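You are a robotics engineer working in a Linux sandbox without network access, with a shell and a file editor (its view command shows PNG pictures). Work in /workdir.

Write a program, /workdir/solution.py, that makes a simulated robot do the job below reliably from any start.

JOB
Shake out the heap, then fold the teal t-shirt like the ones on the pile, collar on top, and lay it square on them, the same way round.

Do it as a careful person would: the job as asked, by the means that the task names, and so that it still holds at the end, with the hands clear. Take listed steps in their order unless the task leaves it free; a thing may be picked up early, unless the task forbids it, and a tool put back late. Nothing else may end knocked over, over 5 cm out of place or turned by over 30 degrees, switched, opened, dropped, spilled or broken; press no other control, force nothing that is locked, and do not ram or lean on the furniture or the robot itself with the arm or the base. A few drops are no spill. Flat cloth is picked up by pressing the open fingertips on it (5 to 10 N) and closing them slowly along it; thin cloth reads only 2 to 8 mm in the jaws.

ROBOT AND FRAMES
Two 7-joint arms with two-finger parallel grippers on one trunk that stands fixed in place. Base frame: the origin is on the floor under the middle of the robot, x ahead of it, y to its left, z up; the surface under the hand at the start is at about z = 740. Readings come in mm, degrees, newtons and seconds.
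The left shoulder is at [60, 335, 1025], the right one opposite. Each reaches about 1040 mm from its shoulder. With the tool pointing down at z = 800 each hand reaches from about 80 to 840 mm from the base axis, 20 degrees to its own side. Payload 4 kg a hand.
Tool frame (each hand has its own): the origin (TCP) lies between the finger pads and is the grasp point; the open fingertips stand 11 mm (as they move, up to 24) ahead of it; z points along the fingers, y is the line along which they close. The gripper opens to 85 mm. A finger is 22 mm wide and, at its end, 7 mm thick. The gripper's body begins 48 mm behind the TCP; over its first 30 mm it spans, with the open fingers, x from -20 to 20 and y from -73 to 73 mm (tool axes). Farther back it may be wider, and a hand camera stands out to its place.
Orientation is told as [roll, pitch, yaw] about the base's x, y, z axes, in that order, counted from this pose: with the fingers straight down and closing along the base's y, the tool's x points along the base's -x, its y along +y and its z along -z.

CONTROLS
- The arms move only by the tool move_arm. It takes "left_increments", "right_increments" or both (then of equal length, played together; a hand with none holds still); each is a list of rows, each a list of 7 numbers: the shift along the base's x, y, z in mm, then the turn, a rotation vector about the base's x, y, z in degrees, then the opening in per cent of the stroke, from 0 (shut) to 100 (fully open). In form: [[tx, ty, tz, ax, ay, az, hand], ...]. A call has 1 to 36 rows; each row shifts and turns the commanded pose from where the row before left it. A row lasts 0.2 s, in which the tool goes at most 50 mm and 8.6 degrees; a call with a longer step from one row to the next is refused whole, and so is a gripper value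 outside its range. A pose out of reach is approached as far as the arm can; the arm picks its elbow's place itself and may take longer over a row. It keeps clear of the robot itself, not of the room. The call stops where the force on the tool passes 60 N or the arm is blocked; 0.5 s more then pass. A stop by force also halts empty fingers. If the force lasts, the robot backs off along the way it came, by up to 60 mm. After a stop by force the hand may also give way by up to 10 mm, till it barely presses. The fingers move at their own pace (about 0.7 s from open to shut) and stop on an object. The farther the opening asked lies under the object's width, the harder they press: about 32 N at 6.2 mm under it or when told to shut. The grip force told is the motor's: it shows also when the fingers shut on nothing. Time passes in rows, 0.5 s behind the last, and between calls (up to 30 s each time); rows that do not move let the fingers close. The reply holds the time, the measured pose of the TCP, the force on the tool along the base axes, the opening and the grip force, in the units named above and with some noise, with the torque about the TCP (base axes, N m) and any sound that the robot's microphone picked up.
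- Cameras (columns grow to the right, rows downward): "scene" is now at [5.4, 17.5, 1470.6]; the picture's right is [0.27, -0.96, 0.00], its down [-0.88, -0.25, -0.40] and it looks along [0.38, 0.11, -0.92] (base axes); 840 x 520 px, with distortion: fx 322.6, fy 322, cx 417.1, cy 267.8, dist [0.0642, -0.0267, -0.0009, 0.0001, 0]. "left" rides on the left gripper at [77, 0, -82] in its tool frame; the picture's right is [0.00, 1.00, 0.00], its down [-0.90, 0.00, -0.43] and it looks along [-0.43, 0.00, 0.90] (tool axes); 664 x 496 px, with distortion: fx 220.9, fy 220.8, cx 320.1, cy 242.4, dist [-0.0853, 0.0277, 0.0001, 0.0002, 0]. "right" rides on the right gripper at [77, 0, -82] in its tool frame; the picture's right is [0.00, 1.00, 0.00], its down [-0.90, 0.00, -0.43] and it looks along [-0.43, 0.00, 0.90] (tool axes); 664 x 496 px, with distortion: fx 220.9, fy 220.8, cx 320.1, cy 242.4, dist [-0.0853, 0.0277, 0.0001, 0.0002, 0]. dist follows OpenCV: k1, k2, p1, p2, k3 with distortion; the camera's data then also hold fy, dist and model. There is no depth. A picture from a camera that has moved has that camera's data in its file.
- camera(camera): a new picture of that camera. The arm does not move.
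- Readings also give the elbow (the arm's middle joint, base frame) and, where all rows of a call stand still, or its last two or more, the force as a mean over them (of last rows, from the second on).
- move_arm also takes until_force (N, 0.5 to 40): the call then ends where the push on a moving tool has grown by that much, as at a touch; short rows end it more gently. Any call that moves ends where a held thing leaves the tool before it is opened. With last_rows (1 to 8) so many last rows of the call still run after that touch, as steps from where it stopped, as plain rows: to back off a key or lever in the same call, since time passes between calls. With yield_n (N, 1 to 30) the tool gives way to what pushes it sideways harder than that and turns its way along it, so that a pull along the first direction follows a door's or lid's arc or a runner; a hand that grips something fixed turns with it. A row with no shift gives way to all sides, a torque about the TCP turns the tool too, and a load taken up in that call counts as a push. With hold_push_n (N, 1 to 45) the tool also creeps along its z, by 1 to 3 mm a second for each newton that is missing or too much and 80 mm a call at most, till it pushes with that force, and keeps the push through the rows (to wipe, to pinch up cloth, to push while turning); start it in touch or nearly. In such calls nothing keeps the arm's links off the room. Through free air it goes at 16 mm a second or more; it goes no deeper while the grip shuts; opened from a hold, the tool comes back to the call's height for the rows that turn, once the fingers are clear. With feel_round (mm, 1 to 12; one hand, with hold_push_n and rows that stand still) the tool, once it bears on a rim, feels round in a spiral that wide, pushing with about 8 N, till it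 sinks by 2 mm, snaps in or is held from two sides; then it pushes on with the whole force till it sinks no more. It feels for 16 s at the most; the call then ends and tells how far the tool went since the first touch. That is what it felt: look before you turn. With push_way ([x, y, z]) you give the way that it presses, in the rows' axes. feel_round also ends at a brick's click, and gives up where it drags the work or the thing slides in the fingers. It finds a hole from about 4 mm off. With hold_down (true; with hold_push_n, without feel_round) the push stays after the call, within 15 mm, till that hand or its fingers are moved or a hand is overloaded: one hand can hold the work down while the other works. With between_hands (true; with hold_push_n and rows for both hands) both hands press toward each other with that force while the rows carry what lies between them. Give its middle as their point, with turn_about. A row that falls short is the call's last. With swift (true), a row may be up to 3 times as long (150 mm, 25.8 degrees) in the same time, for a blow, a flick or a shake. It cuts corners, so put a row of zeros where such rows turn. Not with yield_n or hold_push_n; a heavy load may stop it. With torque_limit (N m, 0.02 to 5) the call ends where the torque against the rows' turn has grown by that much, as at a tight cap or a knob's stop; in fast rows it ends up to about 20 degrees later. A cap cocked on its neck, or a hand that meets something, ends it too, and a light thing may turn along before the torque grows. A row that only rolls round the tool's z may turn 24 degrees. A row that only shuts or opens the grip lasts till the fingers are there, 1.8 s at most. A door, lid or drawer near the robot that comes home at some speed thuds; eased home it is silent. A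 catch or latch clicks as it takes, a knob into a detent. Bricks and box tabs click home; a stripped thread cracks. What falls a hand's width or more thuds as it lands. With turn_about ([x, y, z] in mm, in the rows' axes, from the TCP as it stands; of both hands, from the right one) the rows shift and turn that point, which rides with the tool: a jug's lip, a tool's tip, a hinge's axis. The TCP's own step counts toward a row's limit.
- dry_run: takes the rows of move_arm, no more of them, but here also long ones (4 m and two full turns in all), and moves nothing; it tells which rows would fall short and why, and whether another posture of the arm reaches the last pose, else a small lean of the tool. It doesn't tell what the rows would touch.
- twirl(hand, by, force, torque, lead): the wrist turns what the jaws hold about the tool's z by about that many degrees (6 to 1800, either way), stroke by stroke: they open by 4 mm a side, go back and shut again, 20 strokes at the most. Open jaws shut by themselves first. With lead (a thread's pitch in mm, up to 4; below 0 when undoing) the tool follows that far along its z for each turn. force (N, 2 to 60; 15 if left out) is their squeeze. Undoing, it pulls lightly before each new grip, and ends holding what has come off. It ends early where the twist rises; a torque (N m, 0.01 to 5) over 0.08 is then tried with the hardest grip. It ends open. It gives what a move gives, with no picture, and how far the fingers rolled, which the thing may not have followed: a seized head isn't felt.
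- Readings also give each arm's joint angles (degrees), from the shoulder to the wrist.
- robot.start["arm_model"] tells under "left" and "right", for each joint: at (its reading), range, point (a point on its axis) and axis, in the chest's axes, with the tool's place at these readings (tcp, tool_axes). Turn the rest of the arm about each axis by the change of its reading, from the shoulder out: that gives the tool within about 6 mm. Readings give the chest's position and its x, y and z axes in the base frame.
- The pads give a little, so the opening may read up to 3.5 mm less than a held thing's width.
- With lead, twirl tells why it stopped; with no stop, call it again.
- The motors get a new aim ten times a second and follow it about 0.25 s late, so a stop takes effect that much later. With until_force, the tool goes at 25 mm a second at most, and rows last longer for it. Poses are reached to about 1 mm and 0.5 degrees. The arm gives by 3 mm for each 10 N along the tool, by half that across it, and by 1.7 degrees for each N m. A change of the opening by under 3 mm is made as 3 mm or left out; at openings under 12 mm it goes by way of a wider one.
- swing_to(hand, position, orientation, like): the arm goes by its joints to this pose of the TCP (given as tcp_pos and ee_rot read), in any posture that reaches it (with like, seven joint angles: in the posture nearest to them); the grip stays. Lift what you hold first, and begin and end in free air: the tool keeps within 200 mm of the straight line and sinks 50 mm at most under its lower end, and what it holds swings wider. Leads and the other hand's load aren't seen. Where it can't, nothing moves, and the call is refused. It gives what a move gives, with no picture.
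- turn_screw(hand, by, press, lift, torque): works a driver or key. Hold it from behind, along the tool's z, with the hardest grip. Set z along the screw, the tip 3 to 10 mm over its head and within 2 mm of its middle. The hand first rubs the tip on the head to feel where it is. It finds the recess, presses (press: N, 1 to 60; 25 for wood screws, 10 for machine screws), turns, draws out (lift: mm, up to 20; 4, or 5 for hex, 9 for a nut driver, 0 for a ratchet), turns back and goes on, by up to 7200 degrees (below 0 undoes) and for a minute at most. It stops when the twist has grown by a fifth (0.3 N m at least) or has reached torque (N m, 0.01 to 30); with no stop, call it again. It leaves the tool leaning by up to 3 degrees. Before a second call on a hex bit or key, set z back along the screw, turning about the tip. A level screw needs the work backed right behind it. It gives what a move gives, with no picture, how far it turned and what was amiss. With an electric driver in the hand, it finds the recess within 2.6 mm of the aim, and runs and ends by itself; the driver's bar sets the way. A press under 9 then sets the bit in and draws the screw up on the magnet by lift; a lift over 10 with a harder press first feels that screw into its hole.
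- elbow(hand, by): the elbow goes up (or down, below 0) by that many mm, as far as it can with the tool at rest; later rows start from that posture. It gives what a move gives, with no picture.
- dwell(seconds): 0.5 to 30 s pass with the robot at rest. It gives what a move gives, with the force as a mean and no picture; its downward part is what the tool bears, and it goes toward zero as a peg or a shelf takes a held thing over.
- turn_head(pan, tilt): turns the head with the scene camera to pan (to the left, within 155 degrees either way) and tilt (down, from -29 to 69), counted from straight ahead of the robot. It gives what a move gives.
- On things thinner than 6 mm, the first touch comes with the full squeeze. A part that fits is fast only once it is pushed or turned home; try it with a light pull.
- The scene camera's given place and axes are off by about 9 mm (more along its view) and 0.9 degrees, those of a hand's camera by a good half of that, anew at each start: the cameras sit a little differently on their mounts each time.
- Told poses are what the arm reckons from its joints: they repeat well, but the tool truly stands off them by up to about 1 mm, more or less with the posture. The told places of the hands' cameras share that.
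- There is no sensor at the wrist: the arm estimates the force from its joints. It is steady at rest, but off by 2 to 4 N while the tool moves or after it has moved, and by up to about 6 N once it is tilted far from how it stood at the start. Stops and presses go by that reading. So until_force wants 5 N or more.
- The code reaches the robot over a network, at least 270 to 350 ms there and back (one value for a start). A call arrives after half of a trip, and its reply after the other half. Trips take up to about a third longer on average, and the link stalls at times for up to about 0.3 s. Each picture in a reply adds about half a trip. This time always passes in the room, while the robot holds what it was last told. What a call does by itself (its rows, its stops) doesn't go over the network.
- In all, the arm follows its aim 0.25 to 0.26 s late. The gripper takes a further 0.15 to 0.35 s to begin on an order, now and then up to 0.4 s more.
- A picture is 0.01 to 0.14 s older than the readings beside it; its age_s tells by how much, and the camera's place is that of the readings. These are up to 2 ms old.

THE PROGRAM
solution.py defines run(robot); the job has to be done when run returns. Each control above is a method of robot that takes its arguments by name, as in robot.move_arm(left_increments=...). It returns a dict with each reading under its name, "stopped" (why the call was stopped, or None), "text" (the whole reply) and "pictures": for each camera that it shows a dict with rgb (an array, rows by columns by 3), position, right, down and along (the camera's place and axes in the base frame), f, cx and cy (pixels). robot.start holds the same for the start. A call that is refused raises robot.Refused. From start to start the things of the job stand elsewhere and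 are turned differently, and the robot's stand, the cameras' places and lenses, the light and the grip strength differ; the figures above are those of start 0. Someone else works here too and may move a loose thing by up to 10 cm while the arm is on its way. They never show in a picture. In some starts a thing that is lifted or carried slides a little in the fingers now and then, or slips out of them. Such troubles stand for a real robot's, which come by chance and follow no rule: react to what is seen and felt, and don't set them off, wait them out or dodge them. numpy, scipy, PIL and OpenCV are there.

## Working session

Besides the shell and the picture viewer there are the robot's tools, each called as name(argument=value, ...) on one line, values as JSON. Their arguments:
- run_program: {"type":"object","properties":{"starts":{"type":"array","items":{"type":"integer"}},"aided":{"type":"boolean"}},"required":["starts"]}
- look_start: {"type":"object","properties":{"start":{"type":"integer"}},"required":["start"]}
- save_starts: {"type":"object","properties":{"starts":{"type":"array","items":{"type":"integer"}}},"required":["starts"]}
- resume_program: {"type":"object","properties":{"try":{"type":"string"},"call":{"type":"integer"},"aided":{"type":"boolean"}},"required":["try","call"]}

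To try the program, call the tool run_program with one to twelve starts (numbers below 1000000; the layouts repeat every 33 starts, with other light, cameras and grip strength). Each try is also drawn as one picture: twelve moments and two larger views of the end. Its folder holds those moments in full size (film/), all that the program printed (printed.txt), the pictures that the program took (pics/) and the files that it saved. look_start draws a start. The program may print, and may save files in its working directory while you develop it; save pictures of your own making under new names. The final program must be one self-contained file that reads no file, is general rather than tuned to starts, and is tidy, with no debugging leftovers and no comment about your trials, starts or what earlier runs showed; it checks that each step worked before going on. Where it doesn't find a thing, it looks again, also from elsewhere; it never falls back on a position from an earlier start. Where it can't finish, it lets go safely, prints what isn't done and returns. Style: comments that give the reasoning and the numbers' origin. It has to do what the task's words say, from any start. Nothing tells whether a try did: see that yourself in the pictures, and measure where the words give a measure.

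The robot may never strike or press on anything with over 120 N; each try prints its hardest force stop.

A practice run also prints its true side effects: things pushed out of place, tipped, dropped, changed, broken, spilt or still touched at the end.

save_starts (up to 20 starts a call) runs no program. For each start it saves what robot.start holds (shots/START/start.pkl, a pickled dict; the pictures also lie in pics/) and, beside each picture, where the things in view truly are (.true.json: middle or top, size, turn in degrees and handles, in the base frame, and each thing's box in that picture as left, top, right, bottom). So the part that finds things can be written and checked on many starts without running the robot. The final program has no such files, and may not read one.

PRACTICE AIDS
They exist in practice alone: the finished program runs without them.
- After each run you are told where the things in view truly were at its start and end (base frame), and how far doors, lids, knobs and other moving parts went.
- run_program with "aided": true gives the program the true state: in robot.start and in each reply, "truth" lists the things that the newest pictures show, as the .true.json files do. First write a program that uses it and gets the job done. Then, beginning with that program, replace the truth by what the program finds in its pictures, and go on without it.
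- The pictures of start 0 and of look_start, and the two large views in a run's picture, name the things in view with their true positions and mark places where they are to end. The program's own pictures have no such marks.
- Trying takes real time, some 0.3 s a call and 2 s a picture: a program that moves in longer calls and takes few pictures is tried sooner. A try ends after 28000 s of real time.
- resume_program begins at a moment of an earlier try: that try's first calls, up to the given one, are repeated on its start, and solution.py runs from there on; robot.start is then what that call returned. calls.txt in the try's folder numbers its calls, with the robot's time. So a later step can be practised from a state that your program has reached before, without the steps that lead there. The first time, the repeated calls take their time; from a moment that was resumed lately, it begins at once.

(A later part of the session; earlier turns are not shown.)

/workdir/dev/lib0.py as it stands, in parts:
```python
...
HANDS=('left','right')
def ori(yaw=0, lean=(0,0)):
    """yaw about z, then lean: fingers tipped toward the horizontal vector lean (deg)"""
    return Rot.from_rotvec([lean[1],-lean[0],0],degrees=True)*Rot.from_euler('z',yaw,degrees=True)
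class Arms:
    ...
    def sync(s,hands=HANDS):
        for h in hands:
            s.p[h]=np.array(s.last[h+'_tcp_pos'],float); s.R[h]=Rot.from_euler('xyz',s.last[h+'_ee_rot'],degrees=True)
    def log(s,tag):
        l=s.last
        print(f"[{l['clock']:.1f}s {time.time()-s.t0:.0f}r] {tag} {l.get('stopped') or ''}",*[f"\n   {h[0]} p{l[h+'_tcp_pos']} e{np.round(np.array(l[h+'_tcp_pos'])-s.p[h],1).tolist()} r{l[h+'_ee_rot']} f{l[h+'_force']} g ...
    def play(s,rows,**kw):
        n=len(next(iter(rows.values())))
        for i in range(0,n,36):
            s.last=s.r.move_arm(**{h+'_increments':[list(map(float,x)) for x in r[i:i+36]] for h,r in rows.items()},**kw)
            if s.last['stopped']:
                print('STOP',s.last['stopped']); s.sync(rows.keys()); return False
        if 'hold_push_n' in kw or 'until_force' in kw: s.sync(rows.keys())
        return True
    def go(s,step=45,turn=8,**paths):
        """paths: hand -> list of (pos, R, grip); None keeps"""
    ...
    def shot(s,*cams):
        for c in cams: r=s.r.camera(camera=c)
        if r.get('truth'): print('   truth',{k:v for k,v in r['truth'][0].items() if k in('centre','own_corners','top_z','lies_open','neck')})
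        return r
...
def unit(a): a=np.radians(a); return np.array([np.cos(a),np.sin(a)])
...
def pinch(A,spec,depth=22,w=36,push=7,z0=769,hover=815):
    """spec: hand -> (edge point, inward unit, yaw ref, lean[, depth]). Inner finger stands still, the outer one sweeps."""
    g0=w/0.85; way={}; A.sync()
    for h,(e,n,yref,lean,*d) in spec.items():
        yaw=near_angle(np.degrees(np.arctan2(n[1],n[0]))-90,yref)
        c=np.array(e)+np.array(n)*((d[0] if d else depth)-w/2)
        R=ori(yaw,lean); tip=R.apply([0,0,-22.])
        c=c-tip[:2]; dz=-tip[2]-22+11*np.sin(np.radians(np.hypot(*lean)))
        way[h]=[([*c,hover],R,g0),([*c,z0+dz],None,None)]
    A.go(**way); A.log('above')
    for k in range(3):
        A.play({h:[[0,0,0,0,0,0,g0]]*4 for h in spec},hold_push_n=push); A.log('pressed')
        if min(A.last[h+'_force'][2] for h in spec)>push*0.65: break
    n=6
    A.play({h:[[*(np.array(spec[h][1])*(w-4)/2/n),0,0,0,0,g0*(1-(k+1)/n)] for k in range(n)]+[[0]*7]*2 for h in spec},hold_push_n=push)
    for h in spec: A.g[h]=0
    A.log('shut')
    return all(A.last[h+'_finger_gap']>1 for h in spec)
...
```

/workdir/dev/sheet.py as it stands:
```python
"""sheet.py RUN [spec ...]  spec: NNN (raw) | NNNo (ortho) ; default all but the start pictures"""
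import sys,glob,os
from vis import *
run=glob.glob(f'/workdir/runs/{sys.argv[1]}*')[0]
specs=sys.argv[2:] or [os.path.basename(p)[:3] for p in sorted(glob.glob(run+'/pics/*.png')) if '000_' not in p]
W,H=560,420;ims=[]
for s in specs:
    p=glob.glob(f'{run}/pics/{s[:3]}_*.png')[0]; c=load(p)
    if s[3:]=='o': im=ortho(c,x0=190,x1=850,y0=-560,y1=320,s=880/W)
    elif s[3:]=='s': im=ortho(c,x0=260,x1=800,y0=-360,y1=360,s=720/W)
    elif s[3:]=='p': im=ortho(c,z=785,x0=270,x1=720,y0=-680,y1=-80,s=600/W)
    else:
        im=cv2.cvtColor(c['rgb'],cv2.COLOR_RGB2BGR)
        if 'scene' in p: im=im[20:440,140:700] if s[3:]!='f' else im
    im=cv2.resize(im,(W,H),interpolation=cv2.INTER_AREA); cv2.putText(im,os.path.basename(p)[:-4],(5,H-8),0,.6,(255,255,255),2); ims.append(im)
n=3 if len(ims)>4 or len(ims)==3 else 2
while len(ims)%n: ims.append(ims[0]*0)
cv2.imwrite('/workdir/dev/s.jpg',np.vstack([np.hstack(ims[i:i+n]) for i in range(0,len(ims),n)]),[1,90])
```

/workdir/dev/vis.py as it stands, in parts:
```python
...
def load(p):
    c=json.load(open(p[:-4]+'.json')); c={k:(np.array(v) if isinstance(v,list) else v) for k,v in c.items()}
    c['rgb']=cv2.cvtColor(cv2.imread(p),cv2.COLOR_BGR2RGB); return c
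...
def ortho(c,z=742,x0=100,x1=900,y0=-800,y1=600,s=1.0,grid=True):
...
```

View /workdir/dev/s.jpg

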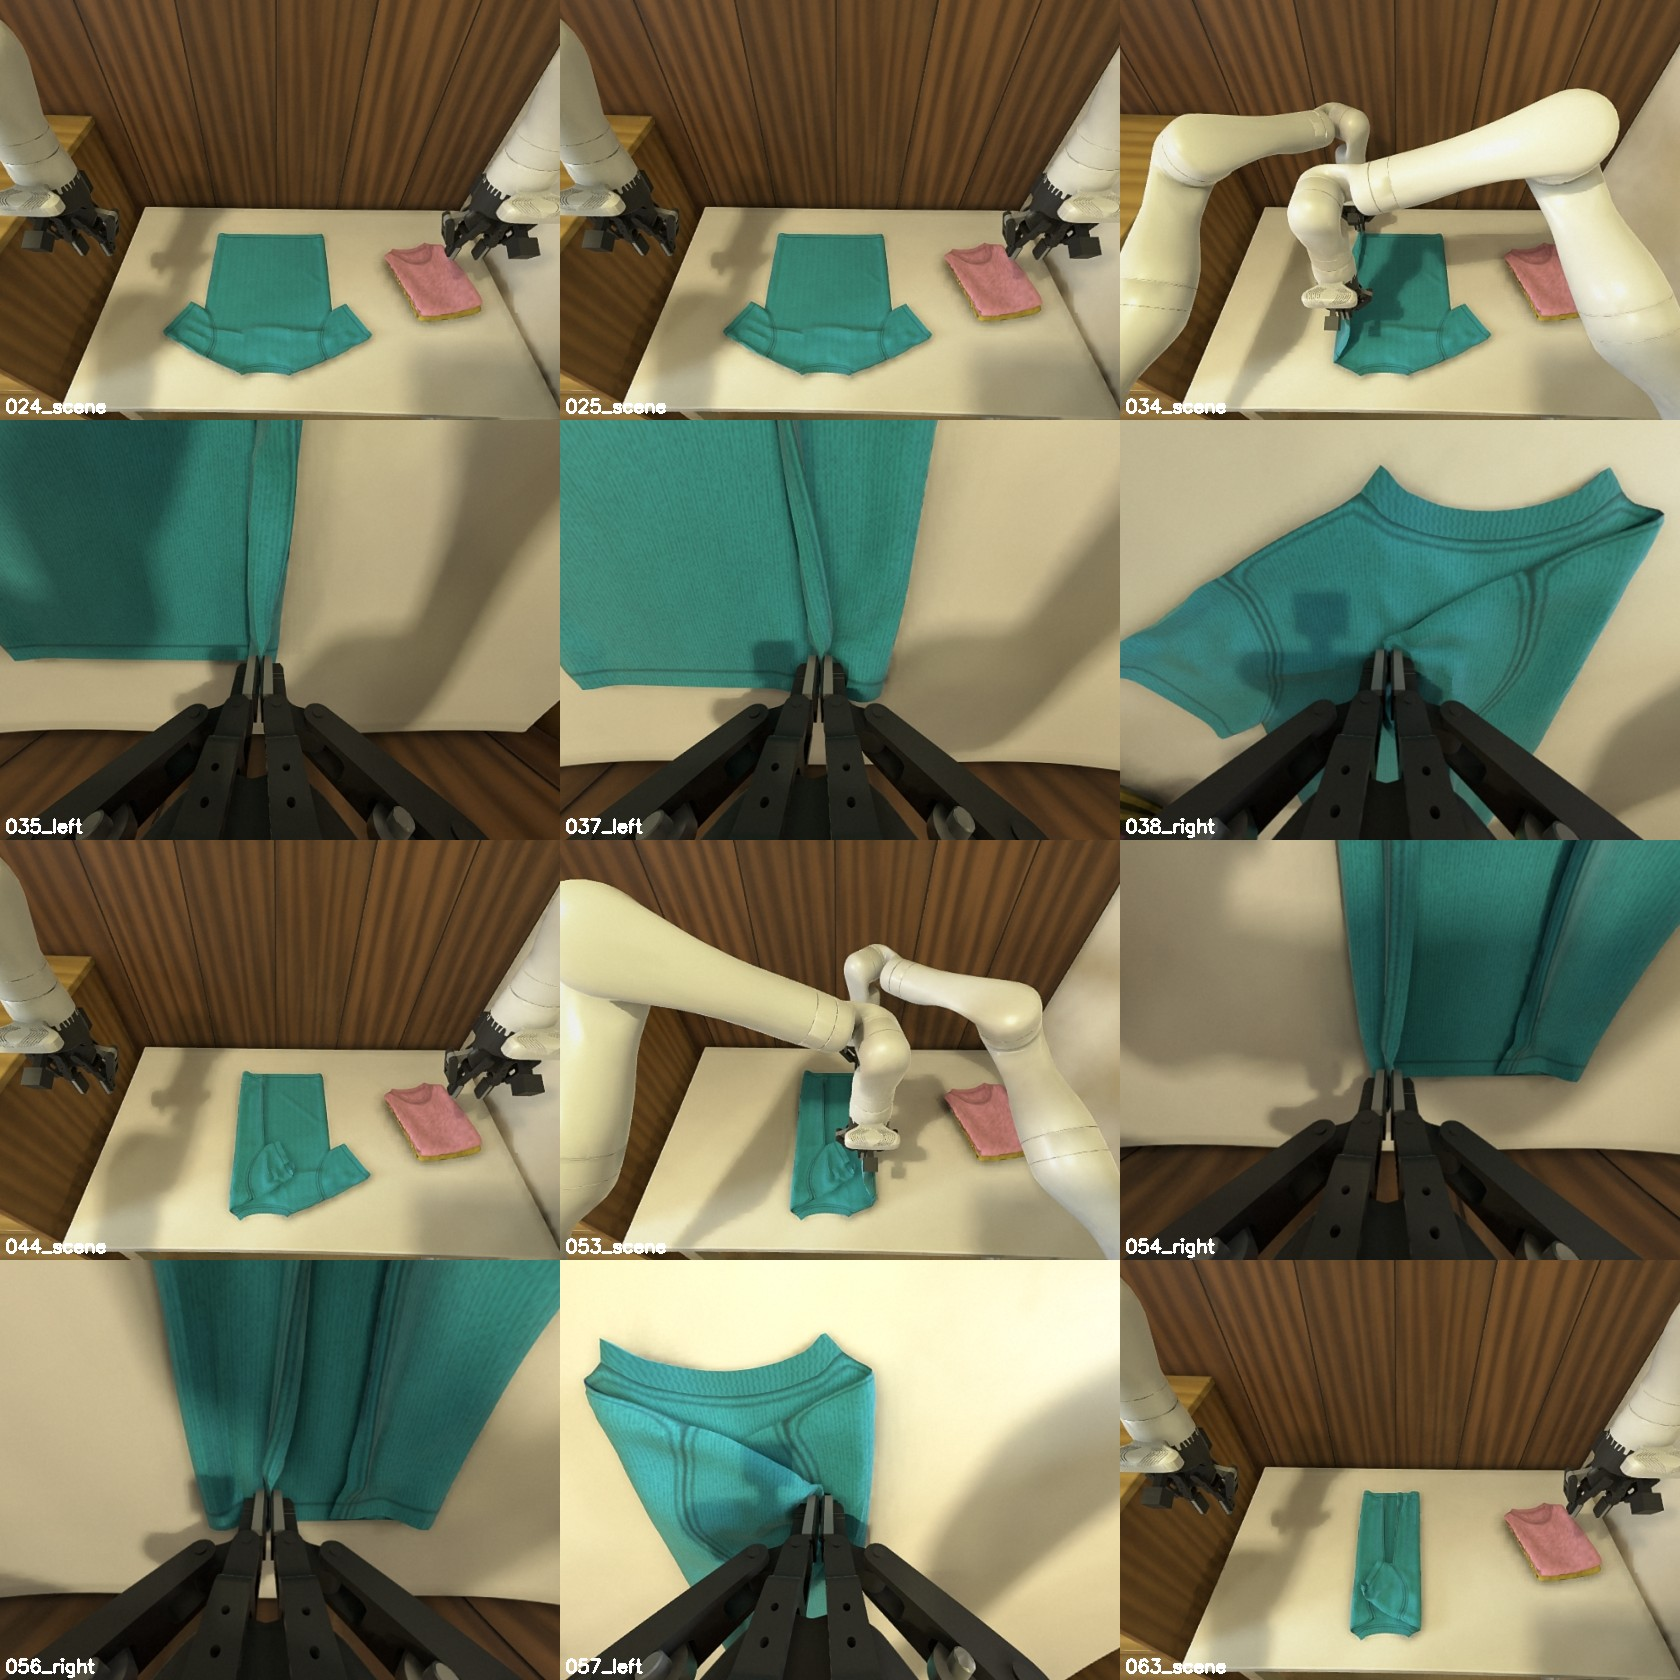

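```bash
cd /workdir/dev; python3 -c "
from vis import *
ims=[ortho(load(f'../runs/008_start0/pics/{n}_scene.png'),z=746,x0=230,x1=760,y0=-260,y1=310,s=1) for n in ('024','044','063')]
cv2.imwrite('s.jpg',np.hstack(ims))
"; grep -A8 "STOP" ../runs/008_start0/printed.txt | head -3; sed -n 28,36p ../runs/008_start0/calls.txt
cat > tab.py <<'E'
from vis import *
ims=[]
for i in range(33):
    d=pickle.load(open(f'../shots/{i}/start.pkl','rb'))
    im=ortho(d['pictures']['scene'],z=740,x0=100,x1=950,y0=-800,y1=600,s=4,grid=False)
    for x in (200,800): cv2.line(im,(0,int((950-x)/4)),(350,int((950-x)/4)),(0,0,255),1)
    for y in (-600,0,400): cv2.line(im,(int((600-y)/4),0),(int((600-y)/4),220),(0,0,255),1)
    cv2.putText(im,str(i),(5,20),0,.7,(255,255,255),2); ims.append(im)
ims+=[ims[0]*0]*2
cv2.imwrite('t.jpg',np.vstack([np.hstack(ims[i:i+5]) for i in range(0,35,5)]))
E
python3 tab.py
```

```text
STOP stopped in row 8 (right hand): the arm was blocked (upper arm on something outside); the commanded pose is now the measured one
   truth {'centre': [475.0, -2.0, 744.0], 'top_z': 760.0, 'own_corners': [[698.0, 51.0, 751.0], [703.0, -128.0, 742.0], [364.0, -213.0, 752.0], [367.0, -34.0, 754.0]], 'lies_open': 0.75, 'neck': [279.0, 31.0, 742.0]}
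[74.2s 79r] above  
28 54.2 s move_arm
29 54.5 s camera
30 55.0 s camera
31 58.9 s move_arm
32 61.6 s move_arm
33 64.6 s move_arm
34 64.9 s camera
35 67.7 s move_arm
36 71.8 s move_arm
```

View /workdir/dev/s.jpg

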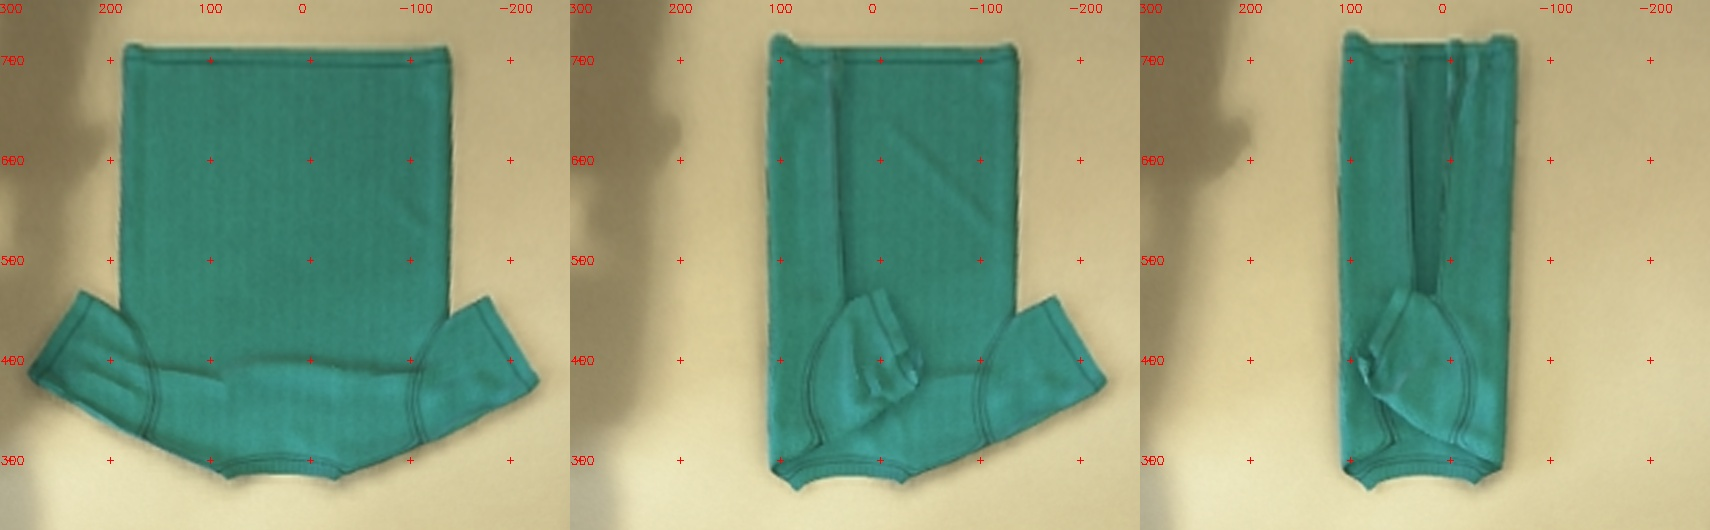

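View /workdir/dev/t.jpg

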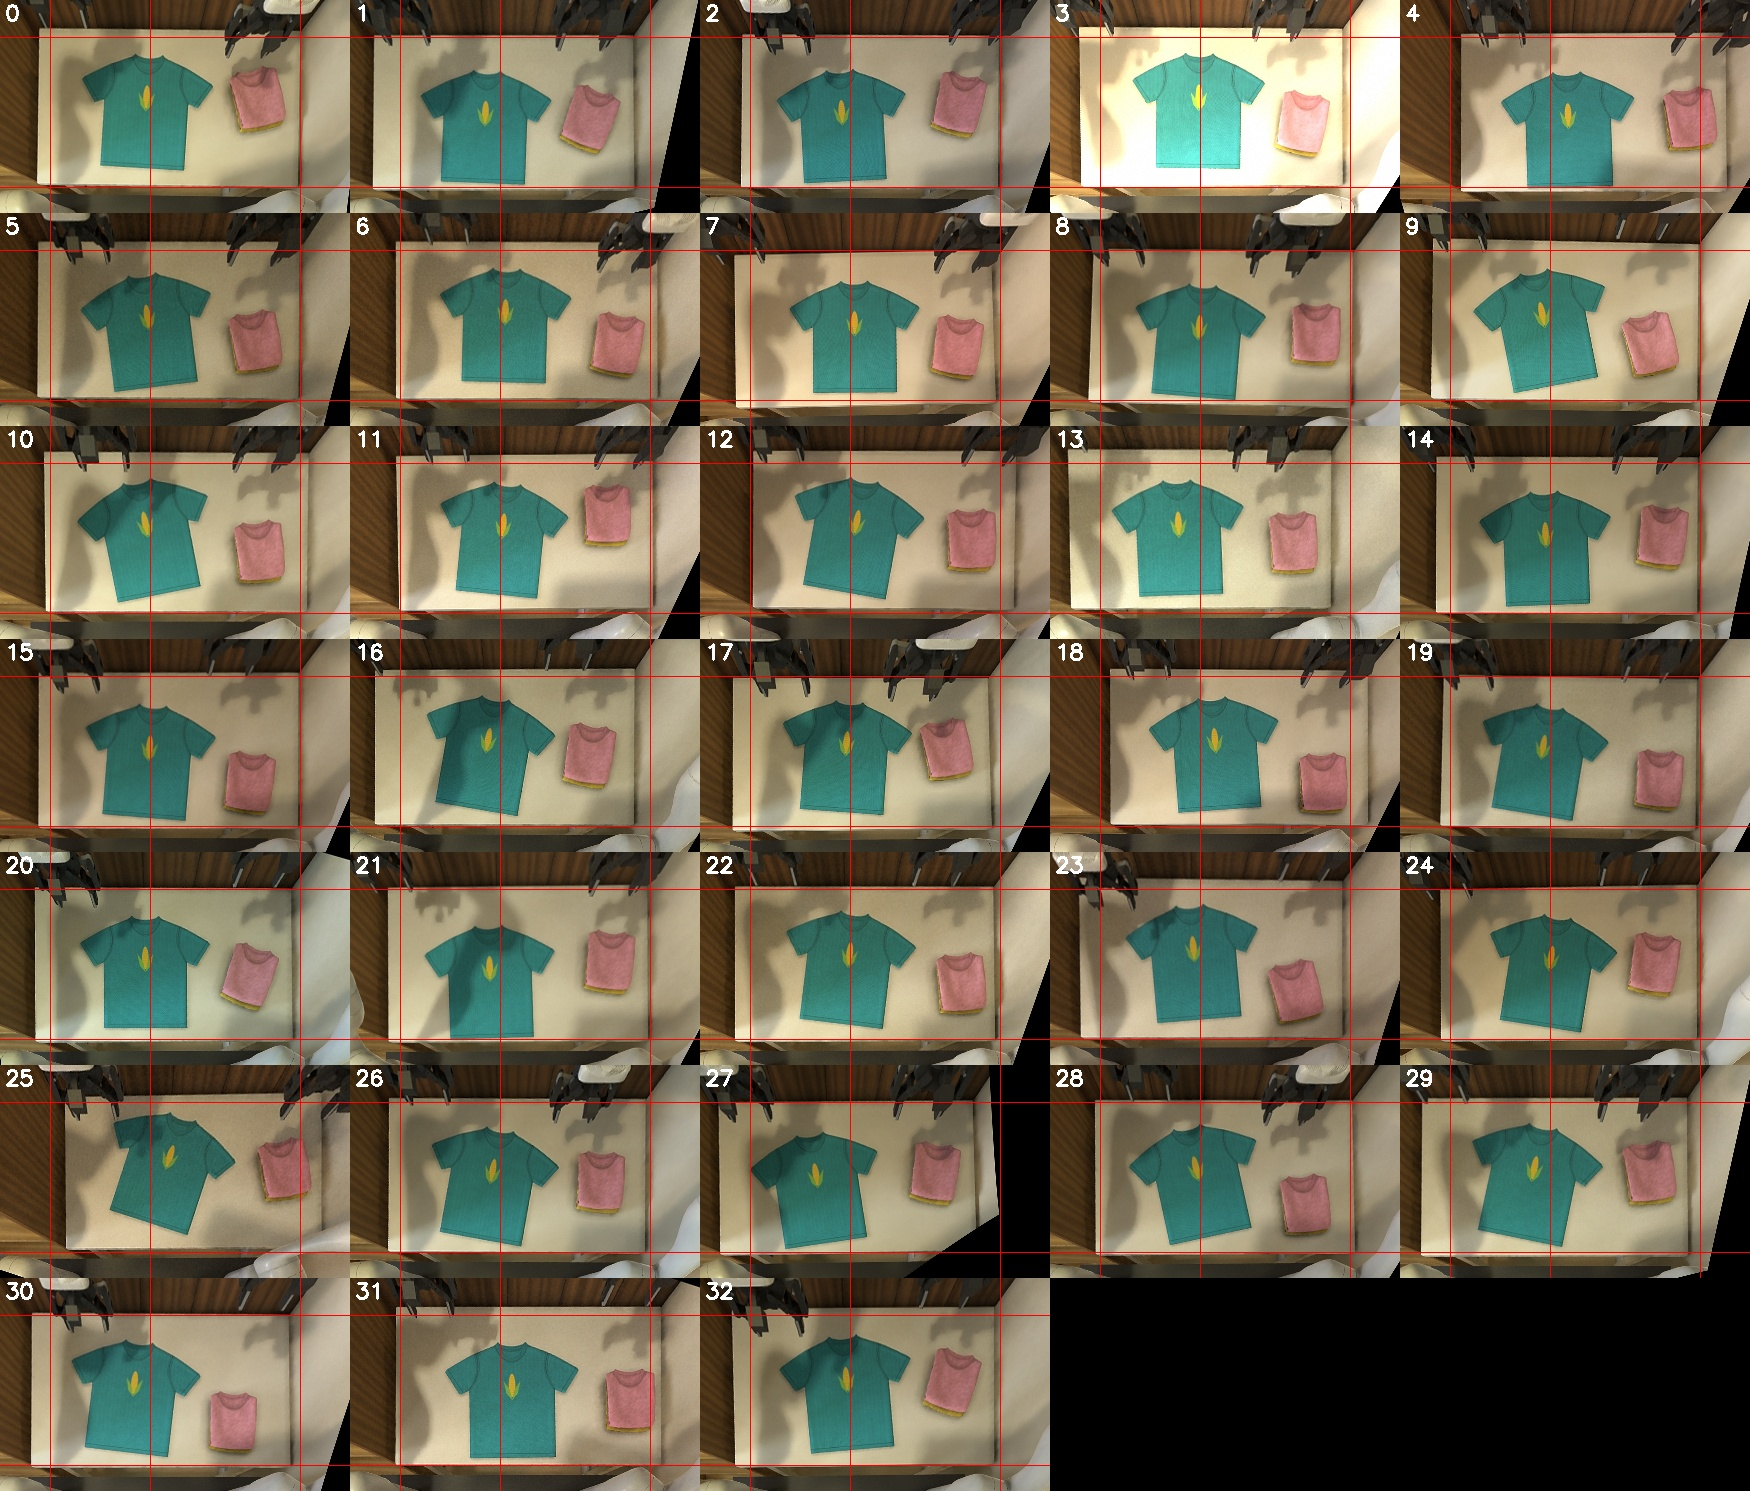

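```bash
cd /workdir/dev; cat >> lib0.py <<'E'
def spin(A,**by):
    n=int(np.ceil(max(abs(b) for b in by.values())/23)); A.sync()
    A.play({h:[[*[0,0,0],*A.R[h].apply([0,0,b/n]),A.g[h]]]*n for h,b in by.items()}); A.sync()
def elbows(A):
    for h in HANDS:
        e0=A.last[h+'_elbow']; A.last=A.r.elbow(hand=h,by=200); print('elbow',h,e0,A.last[h+'_elbow'],A.last['stopped'])
E
cat > e5.py <<'E'
def run(robot):
    A=Arms(robot); A.g={h:42 for h in HANDS}; elbows(A); A.log('elbows')
    S={'left':1,'right':-1}; yc=29
    A.go(**{h:[([560,yc+S[h]*160,950],None,None)] for h in HANDS})
    spin(A,left=270,right=-270); A.log('spun')
    A.go(**{h:[([680,yc+S[h]*65,850],ori(-90*S[h],(0,-S[h]*6)),None)] for h in HANDS}); A.log('near')
    if not pinch(A,{h:((701,yc+S[h]*54),(-1,0),-90*S[h],(0,-S[h]*6)) for h in HANDS},depth=24,w=40,z0=774): return
    A.shot('left')
    x0=A.p['left'][0]; x1=305; rho=(x0-x1)/2
    def path(h,ds): return [([x0-d,A.p[h][1],769+14*d/2/rho+min(1.2*d,0.68*rho,1.0*(2*rho-d))],None,0) for d in ds]
    A.go(step=30,**{h:path(h,[20,0.57*rho,rho]) for h in HANDS}); A.log('apex'); A.shot('scene','left')
    A.go(step=30,**{h:path(h,[1.32*rho,2*rho]) for h in HANDS}); A.log('over'); A.shot('left')
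    A.go(step=15,**{h:[(None,None,28),(None,None,28),(A.p[h]+[-15,0,15],None,28),(A.p[h]+[-20,0,70],None,28)] for h in HANDS}); A.log('released')
    A.go(**{h:[([400,yc+S[h]*260,1000],ori(-90*S[h]),None)] for h in HANDS}); A.log('away'); A.shot('scene','left')
E
cat lib0.py e5.py > ../solution.py
```

```text
(no output)
```

resume_program(try="008_start0", call=49, aided=true)

```text
start 0: the program ran to its end; ended at 130 s after 18 calls; force stops 0; side effects: none; picture: runs/009_start0/film.png
truly, at the start (base frame, mm): teal t-shirt middle [502.0, 25.0, 742.0], its own corners (two of the hem, then the upper outer ends) [[279.0, 202.0, 742.0], [263.0, -131.0, 742.0], [605.0, -233.0, 743.0], [629.0, 271.0, 743.0]], the middle of its top edge [705.0, 15.0, 742.0], 100% lying open; folded pink t-shirt middle [537.0, -399.0, 771.0], turned -76.0 degrees; folded yellow t-shirt middle [539.0, -401.0, 750.0], turned -78.0 degrees
truly, at the end (base frame, mm): teal t-shirt middle [384.0, 30.0, 752.0], its own corners (two of the hem, then the upper outer ends) [[276.0, 45.0, 745.0], [280.0, 4.0, 744.0], [360.0, 90.0, 756.0], [364.0, -17.0, 755.0]], the middle of its top edge [275.0, 27.0, 742.0], 25% lying open; folded pink t-shirt middle [537.0, -399.0, 771.0], turned -76.0 degrees; folded yellow t-shirt middle [539.0, -401.0, 750.0], turned -78.0 degrees; potato middle [400.0, 720.0, 1076.0], turned 8.0 degrees
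6.8] e[0.0, 0.0, 0.0] r[-0.1, -5.8, -90.2] f[-0.7, 0.8, 4.8] gap40.1 gf0.4 j[35, 72, 54, 48, -58, 78, -85] 
   r p[697.6, -26.9, 766.5] e[0.0, 0.0, 0.0] r[-0.2, -6.1, 89.8] f[1.0, -0.3, 6.6] gap40.8 gf1.0 j[39, 77, 64, 41, -68, 83, -92]
[114.1s 28r] shut  
   l p[680.3, 83.9, 768.3] e[0.0, 0.0, 0.0] r[0.1, -6.2, -90.3] f[0.5, -1.3, 7.3] gap3.7 gf23.3 j[38, 70, 54, 55, -58, 76, -82] 
   r p[681.2, -25.8, 768.1] e[0.0, 0.0, 0.0] r[-0.6, -5.9, 90.1] f[3.2, 0.7, 6.6] gap4.1 gf4.5 j[42, 75, 64, 48, -67, 81, -89]
   truth {'centre': [479.0, 28.0, 747.0], 'top_z': 768.0, 'own_corners': [[684.0, 48.0, 767.0], [677.0, 5.0, 767.0], [375.0, 81.0, 763.0], [374.0, -17.0, 757.0]], 'lies_open': 0.5, 'neck': [283.0, 28.0, 742.0]}
[118.2s 43r] apex  
   l p[491.0, 84.7, 898.4] e[-1.6, 0.8, -5.2] r[-0.1, -6.1, -90.2] f[1.1, 0.0, 0.7] gap3.7 gf23.0 j[57, 39, 51, 94, -40, 64, -84] 
   r p[490.6, -26.5, 897.2] e[-2.0, -0.7, -6.4] r[-0.3, -5.9, 90.0] f[0.7, 0.7, -1.6] gap4.1 gf3.9 j[70, 53, 74, 88, -57, 79, -80]
   truth {'centre': [443.0, 28.0, 770.0], 'top_z': 898.0, 'own_corners': [[495.0, 49.0, 896.0], [487.0, 6.0, 894.0], [375.0, 82.0, 763.0], [373.0, -17.0, 757.0]], 'lies_open': 0.31, 'neck': [283.0, 28.0, 742.0]}
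[121.8s 59r] over  
   l p[304.1, 84.6, 778.7] e[-0.9, 0.7, -4.3] r[0.1, -6.2, -90.2] f[1.6, 0.1, 2.0] gap3.7 gf23.1 j[68, 36, 38, 130, -60, 30, -71] 
   r p[303.1, -26.7, 776.1] e[-1.9, -0.9, -6.9] r[-0.4, -6.0, 90.0] f[0.2, 1.0, -0.6] gap4.1 gf5.1 j[92, 54, 69, 124, -74, 57, -69]
   truth {'centre': [383.0, 30.0, 753.0], 'top_z': 791.0, 'own_corners': [[303.0, 49.0, 775.0], [290.0, 3.0, 770.0], [359.0, 91.0, 755.0], [363.0, -17.0, 754.0]], 'lies_open': 0.24, 'neck': [274.0, 27.0, 742.0]}
[125.7s 74r] released  
   l p[284.3, 84.9, 848.2] e[-0.7, 1.0, -4.8] r[-0.1, -6.2, -90.3] f[-0.4, 0.2, 0.2] gap23.5 gf0.1 j[82, 25, 51, 130, -42, 38, -89] 
   r p[283.0, -26.0, 847.0] e[-2.0, -0.2, -6.0] r[-0.3, -6.0, 90.1] f[0.9, 2.4, -1.5] gap24.1 gf0.1 j[98, 39, 70, 123, -55, 53, -85]
[128.7s 76r] away  
   l p[398.4, 289.7, 994.6] e[-1.6, 0.7, -5.4] r[0.1, 0.1, -89.9] f[-0.3, 0.4, -0.2] gap23.5 gf0.1 j[64, 14, 69, 110, -14, 66, -79] 
   r p[397.6, -230.2, 993.6] e[-2.4, 0.8, -6.4] r[0.2, -0.2, 89.9] f[0.4, 0.2, -0.5] gap24.1 gf0.1 j[77, 24, 84, 108, -26, 72, -75]
   truth {'centre': [384.0, 30.0, 752.0], 'top_z': 773.0, 'own_corners': [[276.0, 45.0, 745.0], [280.0, 4.0, 744.0], [360.0, 90.0, 756.0], [364.0, -17.0, 755.0]], 'lies_open': 0.25, 'neck': [275.0, 27.0, 742.0]}
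```

```bash
cd /workdir; d=$(ls -d runs/* | tail -1); tail -1 $d/calls.txt; head -22 $d/printed.txt; cd dev; python3 sheet.py $(basename $d)
```

```text
67 129.5 s camera
elbow left [106.0, 402.0, 1436.8] [101.1, 368.0, 1442.0] None
elbow right [141.9, -504.1, 1398.9] [106.0, -408.9, 1436.2] None
[97.8s 2r] elbows  
   l p[399.8, 329.9, 1049.3] e[0.1, 0.0, 0.0] r[0.1, 0.4, 0.3] f[0.7, 0.0, 0.6] gap38.1 gf0.1 j[-36, 8, -40, 99, 6, 75, 174] 
   r p[401.6, -329.5, 1050.8] e[-0.1, 0.7, 0.8] r[0.2, 0.0, 0.1] f[0.6, 0.7, -2.2] gap38.4 gf0.0 j[-54, 13, -65, 99, 12, 76, 167]
[105.7s 7r] spun  
   l p[559.9, 189.7, 950.5] e[0.0, 0.0, 0.0] r[-0.1, 0.0, -89.4] f[0.2, 1.5, 0.3] gap34.7 gf0.0 j[50, 46, 68, 81, -42, 81, -73] 
   r p[558.4, -130.7, 950.8] e[0.0, 0.0, 0.0] r[-0.5, -0.2, 89.6] f[0.5, 1.0, -1.1] gap35.7 gf0.0 j[57, 52, 78, 78, -51, 88, -75]
[107.9s 8r] near  
   l p[680.0, 93.3, 848.8] e[0.0, -0.7, -1.2] r[-0.1, -5.8, -90.2] f[-0.4, 0.7, 0.4] gap34.7 gf0.1 j[37, 64, 56, 52, -54, 83, -85] 
   r p[680.0, -36.3, 849.5] e[0.0, -0.3, -0.5] r[0.4, -6.0, 90.3] f[-0.2, 0.9, -1.6] gap35.7 gf0.1 j[40, 70, 66, 43, -65, 90, -91]
[109.6s 11r] above  
   l p[697.5, 85.4, 775.6] e[0.5, 0.1, 0.6] r[-0.1, -5.8, -90.2] f[0.2, 0.0, 0.6] gap40.1 gf0.0 j[36, 72, 55, 48, -58, 79, -85] 
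   r p[697.1, -28.1, 775.1] e[0.1, -0.8, 0.1] r[-0.2, -6.1, 89.8] f[1.3, -0.1, -0.4] gap40.5 gf0.0 j[39, 76, 64, 41, -68, 84, -92]
[111.2s 16r] pressed  
   l p[697.7, 84.4, 766.8] e[0.0, 0.0, 0.0] r[-0.1, -5.8, -90.2] f[-0.7, 0.8, 4.8] gap40.1 gf0.4 j[35, 72, 54, 48, -58, 78, -85] 
   r p[697.6, -26.9, 766.5] e[0.0, 0.0, 0.0] r[-0.2, -6.1, 89.8] f[1.0, -0.3, 6.6] gap40.8 gf1.0 j[39, 77, 64, 41, -68, 83, -92]
[114.1s 28r] shut  
   l p[680.3, 83.9, 768.3] e[0.0, 0.0, 0.0] r[0.1, -6.2, -90.3] f[0.5, -1.3, 7.3] gap3.7 gf23.3 j[38, 70, 54, 55, -58, 76, -82] 
   r p[681.2, -25.8, 768.1] e[0.0, 0.0, 0.0] r[-0.6, -5.9, 90.1] f[3.2, 0.7, 6.6] gap4.1 gf4.5 j[42, 75, 64, 48, -67, 81, -89]
   truth {'centre': [479.0, 28.0, 747.0], 'top_z': 768.0, 'own_corners': [[684.0, 48.0, 767.0], [677.0, 5.0, 767.0], [375.0, 81.0, 763.0], [374.0, -17.0, 757.0]], 'lies_open': 0.5, 'neck': [283.0, 28.0, 742.0]}
[118.2s 43r] apex  
```

View /workdir/dev/s.jpg

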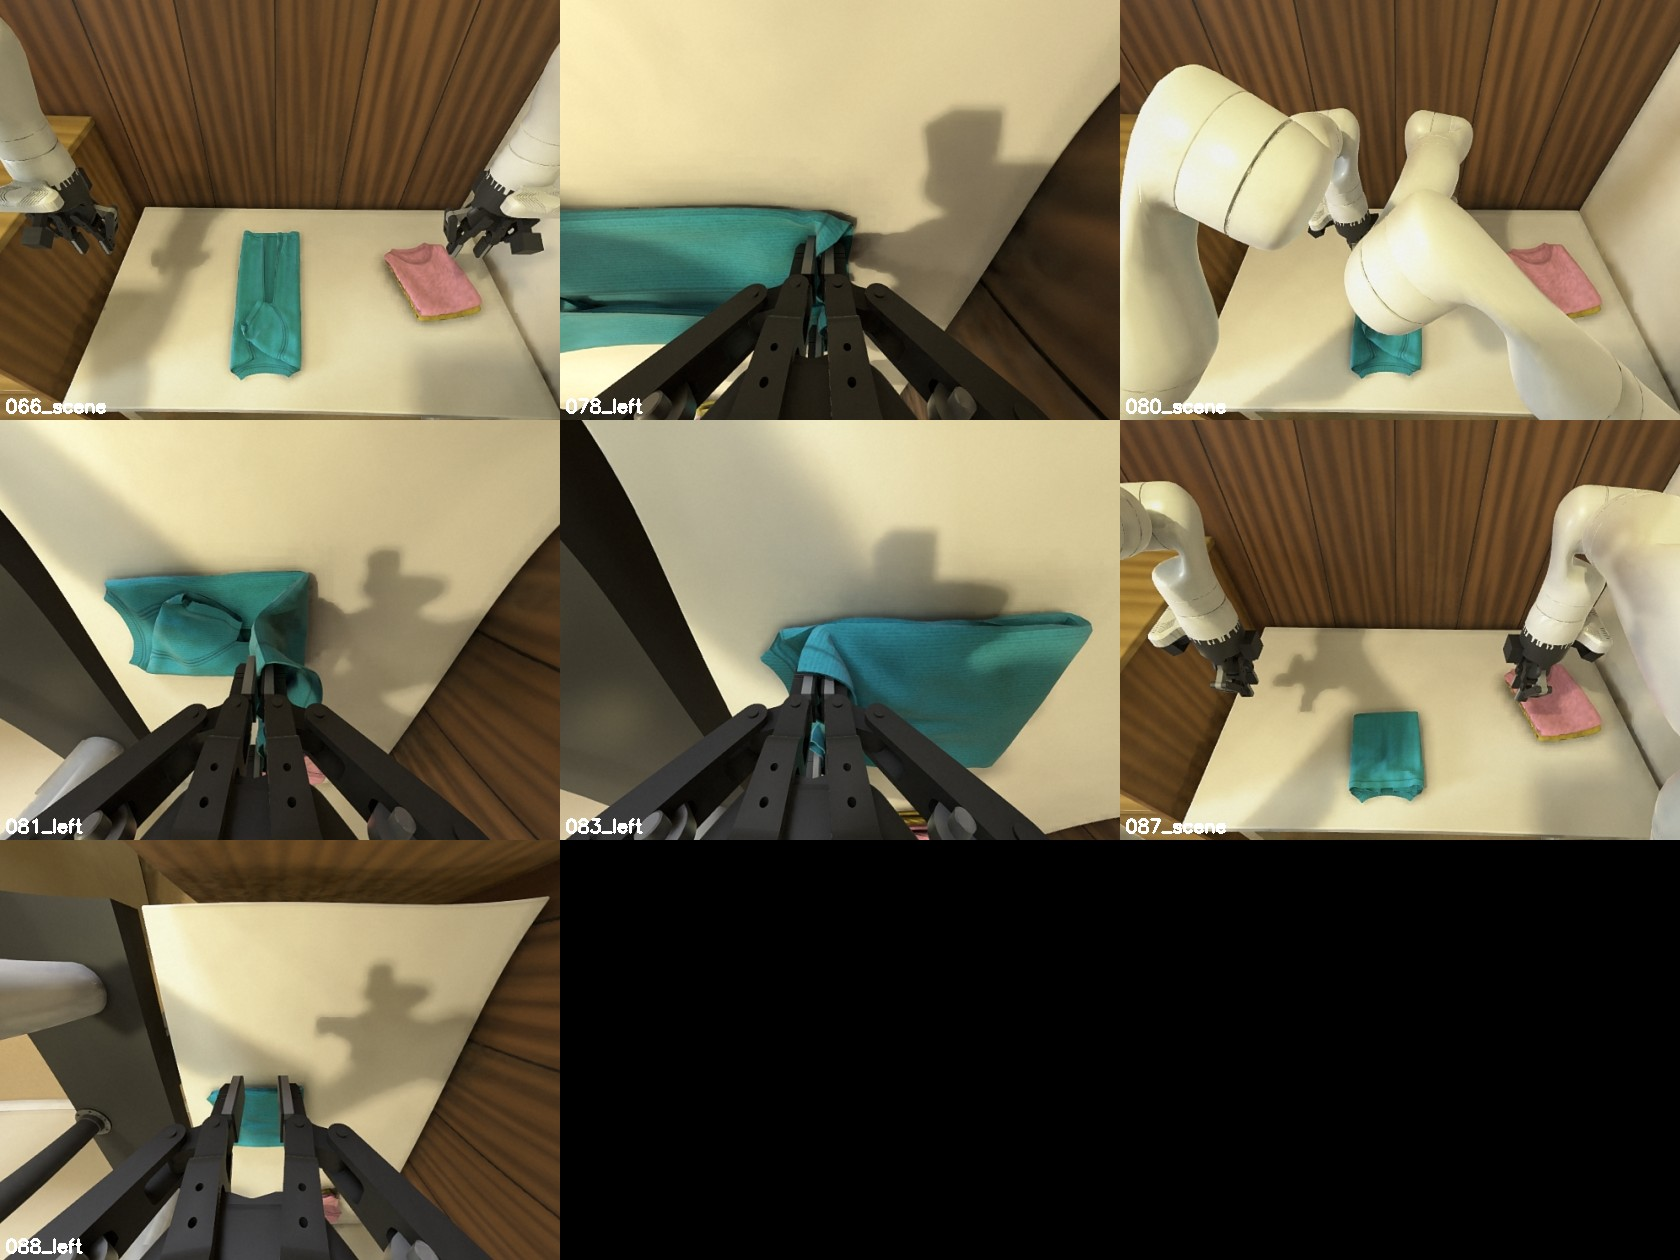

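```bash
cd /workdir/dev; python3 - <<'E'
s=open('lib0.py').read()
a=s.index('    n=6\n'); b=s.index('    for h in spec: A.g[h]=0')
s=s[:a]+'''    gaps=[*np.linspace(w,15,5),3,3,3]
    A.play({h:[[*(np.array(spec[h][1])*(a-b)/2),0,0,0,0,b/0.85 if b>3 else 0] for a,b in zip(gaps,gaps[1:])] for h in spec},hold_push_n=push)
'''+s[b:]
open('lib0.py','w').write(s)
E
python3 -c "
from vis import *
cv2.imwrite('t.jpg',ortho(load(f'../runs/009_start0/pics/087_scene.png'),z=755,x0=230,x1=560,y0=-120,y1=180,s=0.6))"
cat > e6.py <<'E'
def run(robot):
    A=Arms(robot); A.g={h:42 for h in HANDS}
    spin(A,right=180); elbows(A); A.log('elbows')
    h='right'; yc=29
    A.go(right=[([495,yc,900],ori(-90),None)])
    if not pinch(A,{h:((494,yc),(-1,0),-90,(0,0))},depth=30,w=50,z0=782): return
    A.shot('right')
    a=14; u=unit(a); C=np.array([537,-399.])
    A.go(step=30,right=[(A.p[h]+[-10,0,40],None,0),([330,yc,960],None,0),([400,yc,1050],None,0)]); A.log('hang'); A.shot('scene','right')
    def at(s,z,g=0): return ([*(C+u*s),z],ori(a-90),g)
    A.go(step=35,right=[at(130,1050),at(130,1015)]); A.log('over'); A.shot('scene')
    A.go(step=20,right=[at(110,985),at(30,915)]); A.log('half'); A.shot('right')
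    A.go(step=20,right=[at(-60,830),at(-92,812)]); A.log('down'); A.shot('right')
    A.go(step=15,right=[at(-92,812,35),at(-92,812,35),at(-107,830,35),at(-112,900,35)]); A.log('released')
    A.go(right=[([*(C+u*60-[0,60]),1020],None,100)]); A.shot('right')
    A.go(right=[([400,-100,1100],None,100)]); A.shot('scene')
E
cat lib0.py e6.py > ../solution.py
```

```text
(no output)
```

resume_program(try="009_start0", call=67, aided=true)

```text
start 0: the program ran to its end; ended at 174 s after 23 calls; force stops 0; side effects: none; picture: runs/010_start0/film.png
truly, at the start (base frame, mm): teal t-shirt middle [502.0, 25.0, 742.0], its own corners (two of the hem, then the upper outer ends) [[279.0, 202.0, 742.0], [263.0, -131.0, 742.0], [605.0, -233.0, 743.0], [629.0, 271.0, 743.0]], the middle of its top edge [705.0, 15.0, 742.0], 100% lying open; folded pink t-shirt middle [537.0, -399.0, 771.0], turned -76.0 degrees; folded yellow t-shirt middle [539.0, -401.0, 750.0], turned -78.0 degrees
truly, at the end (base frame, mm): teal t-shirt middle [552.0, -397.0, 801.0], its own corners (two of the hem, then the upper outer ends) [[610.0, -320.0, 783.0], [608.0, -451.0, 788.0], [614.0, -337.0, 785.0], [628.0, -427.0, 788.0]], the middle of its top edge [647.0, -375.0, 783.0], 23% lying open; potato middle [400.0, 720.0, 1076.0], turned 8.0 degrees
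, 73, 10, 82, 35]
   truth {'centre': [398.0, 23.0, 912.0], 'top_z': 1034.0, 'own_corners': [[387.0, 78.0, 798.0], [376.0, -27.0, 815.0], [404.0, 70.0, 858.0], [404.0, -18.0, 862.0]], 'lies_open': 0.1, 'neck': [383.0, 19.0, 803.0]}
[156.1s 80r] over  
   l p[398.7, 289.4, 994.5] e[0.1, 0.0, 0.0] r[0.1, 0.1, -89.9] f[0.2, 0.7, -0.8] gap23.5 gf0.1 j[58, 11, 60, 109, -11, 65, -83] 
   r p[660.2, -369.3, 1010.3] e[-2.9, -1.7, -4.7] r[-0.2, -0.5, -76.0] f[-0.1, 0.3, -2.1] gap3.1 gf31.7 j[-10, 44, -18, 48, 13, 89, 101]
   truth {'centre': [661.0, -370.0, 871.0], 'top_z': 999.0, 'own_corners': [[637.0, -327.0, 780.0], [649.0, -443.0, 784.0], [655.0, -329.0, 803.0], [671.0, -408.0, 804.0]], 'lies_open': 0.11, 'neck': [651.0, -367.0, 767.0]}
[159.0s 95r] half  
   l p[398.6, 289.4, 994.4] e[0.0, 0.0, -0.1] r[0.1, 0.1, -89.9] f[0.2, 0.7, -0.8] gap23.5 gf0.1 j[58, 11, 60, 109, -11, 65, -83] 
   r p[564.3, -392.5, 910.5] e[-1.8, -0.8, -4.5] r[-0.2, -0.5, -76.1] f[1.3, 1.2, 0.2] gap3.1 gf31.2 j[-18, 36, -19, 85, 13, 62, 100]
   truth {'centre': [629.0, -381.0, 810.0], 'top_z': 899.0, 'own_corners': [[638.0, -327.0, 774.0], [647.0, -441.0, 786.0], [654.0, -333.0, 749.0], [673.0, -416.0, 752.0]], 'lies_open': 0.17, 'neck': [686.0, -367.0, 742.0]}
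[162.1s 119r] down  
   l p[398.6, 289.6, 994.4] e[0.0, 0.2, -0.1] r[0.1, 0.1, -89.9] f[0.3, 0.6, -0.7] gap23.5 gf0.1 j[58, 11, 60, 109, -11, 65, -83] 
   r p[449.5, -422.2, 811.6] e[1.8, -0.9, -0.4] r[0.6, -0.7, -75.8] f[4.9, 1.1, 6.3] gap3.7 gf31.3 j[-26, 33, -17, 114, 17, 34, 101]
   truth {'centre': [551.0, -397.0, 801.0], 'top_z': 837.0, 'own_corners': [[612.0, -321.0, 783.0], [607.0, -451.0, 789.0], [615.0, -337.0, 788.0], [628.0, -427.0, 791.0]], 'lies_open': 0.22, 'neck': [647.0, -375.0, 784.0]}
[167.0s 150r] released  
   l p[398.6, 289.4, 994.5] e[0.0, 0.0, 0.0] r[0.1, 0.1, -89.9] f[0.2, 0.7, -0.6] gap23.5 gf0.1 j[58, 11, 60, 109, -11, 65, -83] 
   r p[425.8, -427.0, 895.3] e[-2.5, -0.9, -4.7] r[-0.2, -0.1, -75.8] f[1.0, 0.7, -0.7] gap30.3 gf0.1 j[-32, 23, -22, 112, 12, 48, 107]
   truth {'centre': [552.0, -397.0, 801.0], 'top_z': 837.0, 'own_corners': [[610.0, -320.0, 783.0], [608.0, -451.0, 788.0], [614.0, -337.0, 785.0], [628.0, -427.0, 788.0]], 'lies_open': 0.23, 'neck': [647.0, -375.0, 783.0]}
   truth {'centre': [552.0, -397.0, 801.0], 'top_z': 837.0, 'own_corners': [[610.0, -320.0, 783.0], [608.0, -451.0, 788.0], [614.0, -337.0, 785.0], [628.0, -427.0, 788.0]], 'lies_open': 0.23, 'neck': [647.0, -375.0, 783.0]}
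```

```bash
cd /workdir; d=$(ls -d runs/* | tail -1); tail -1 $d/calls.txt; head -18 $d/printed.txt; cd dev; python3 sheet.py $(basename $d)
```

```text
90 173.2 s camera
elbow left [115.0, 241.0, 1431.9] [114.9, 261.0, 1436.1] None
elbow right [148.9, -372.9, 1434.1] [134.2, -336.9, 1439.1] None
[136.5s 3r] elbows  
   l p[398.5, 289.7, 994.4] e[0.1, -0.1, 0.1] r[0.1, 0.1, -89.9] f[0.5, 0.8, -0.1] gap23.5 gf0.0 j[58, 11, 60, 110, -11, 65, -83] 
   r p[397.5, -230.1, 993.3] e[0.3, 0.1, -0.5] r[0.1, -0.1, -90.2] f[0.6, 0.3, -1.1] gap36.0 gf0.0 j[-1, 10, -20, 106, 4, 64, 69]
[141.6s 10r] above  
   l p[398.6, 289.4, 994.4] e[0.0, 0.0, -0.1] r[0.1, 0.1, -89.9] f[0.6, 1.0, -0.7] gap23.5 gf0.0 j[58, 11, 60, 109, -11, 65, -83] 
   r p[488.5, 30.3, 780.9] e[-0.5, 1.3, -1.1] r[-0.1, -0.2, -90.2] f[1.0, 0.8, -0.8] gap50.0 gf0.2 j[31, 52, -17, 80, 17, 51, 37]
[143.2s 17r] pressed  
   l p[398.6, 289.4, 994.5] e[0.0, 0.0, 0.0] r[0.1, 0.1, -89.9] f[0.5, 1.2, -0.7] gap23.5 gf0.0 j[58, 11, 60, 109, -11, 65, -83] 
   r p[489.0, 30.4, 769.5] e[0.0, 0.0, 0.0] r[-0.1, -0.2, -90.2] f[1.3, 1.2, 0.7] gap50.3 gf0.3 j[31, 53, -17, 80, 18, 50, 37]
[145.0s 26r] pressed  
   l p[398.5, 289.4, 994.5] e[-0.1, 0.0, 0.0] r[0.1, 0.1, -89.9] f[0.5, 1.2, -0.6] gap23.5 gf0.0 j[58, 11, 60, 109, -11, 65, -83] 
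   r p[488.9, 31.1, 766.5] e[0.0, 0.0, 0.0] r[-0.2, -0.1, -90.2] f[1.0, 0.5, 6.0] gap50.3 gf1.6 j[31, 53, -17, 80, 18, 50, 37]
[147.2s 39r] shut  
   l p[398.5, 289.4, 994.5] e[-0.1, 0.0, 0.0] r[0.1, 0.1, -89.9] f[0.0, 1.0, -0.6] gap23.5 gf0.1 j[58, 11, 60, 109, -11, 65, -83] 
   r p[467.6, 31.8, 769.5] e[0.0, 0.0, 0.0] r[0.3, 0.1, -90.1] f[2.8, 1.5, 6.3] gap3.7 gf31.5 j[32, 51, -16, 85, 18, 47, 35]
   truth {'centre': [386.0, 30.0, 751.0], 'top_z': 774.0, 'own_corners': [[280.0, 45.0, 745.0], [284.0, 3.0, 745.0], [363.0, 89.0, 756.0], [366.0, -16.0, 754.0]], 'lies_open': 0.24, 'neck': [276.0, 26.0, 742.0]}
```

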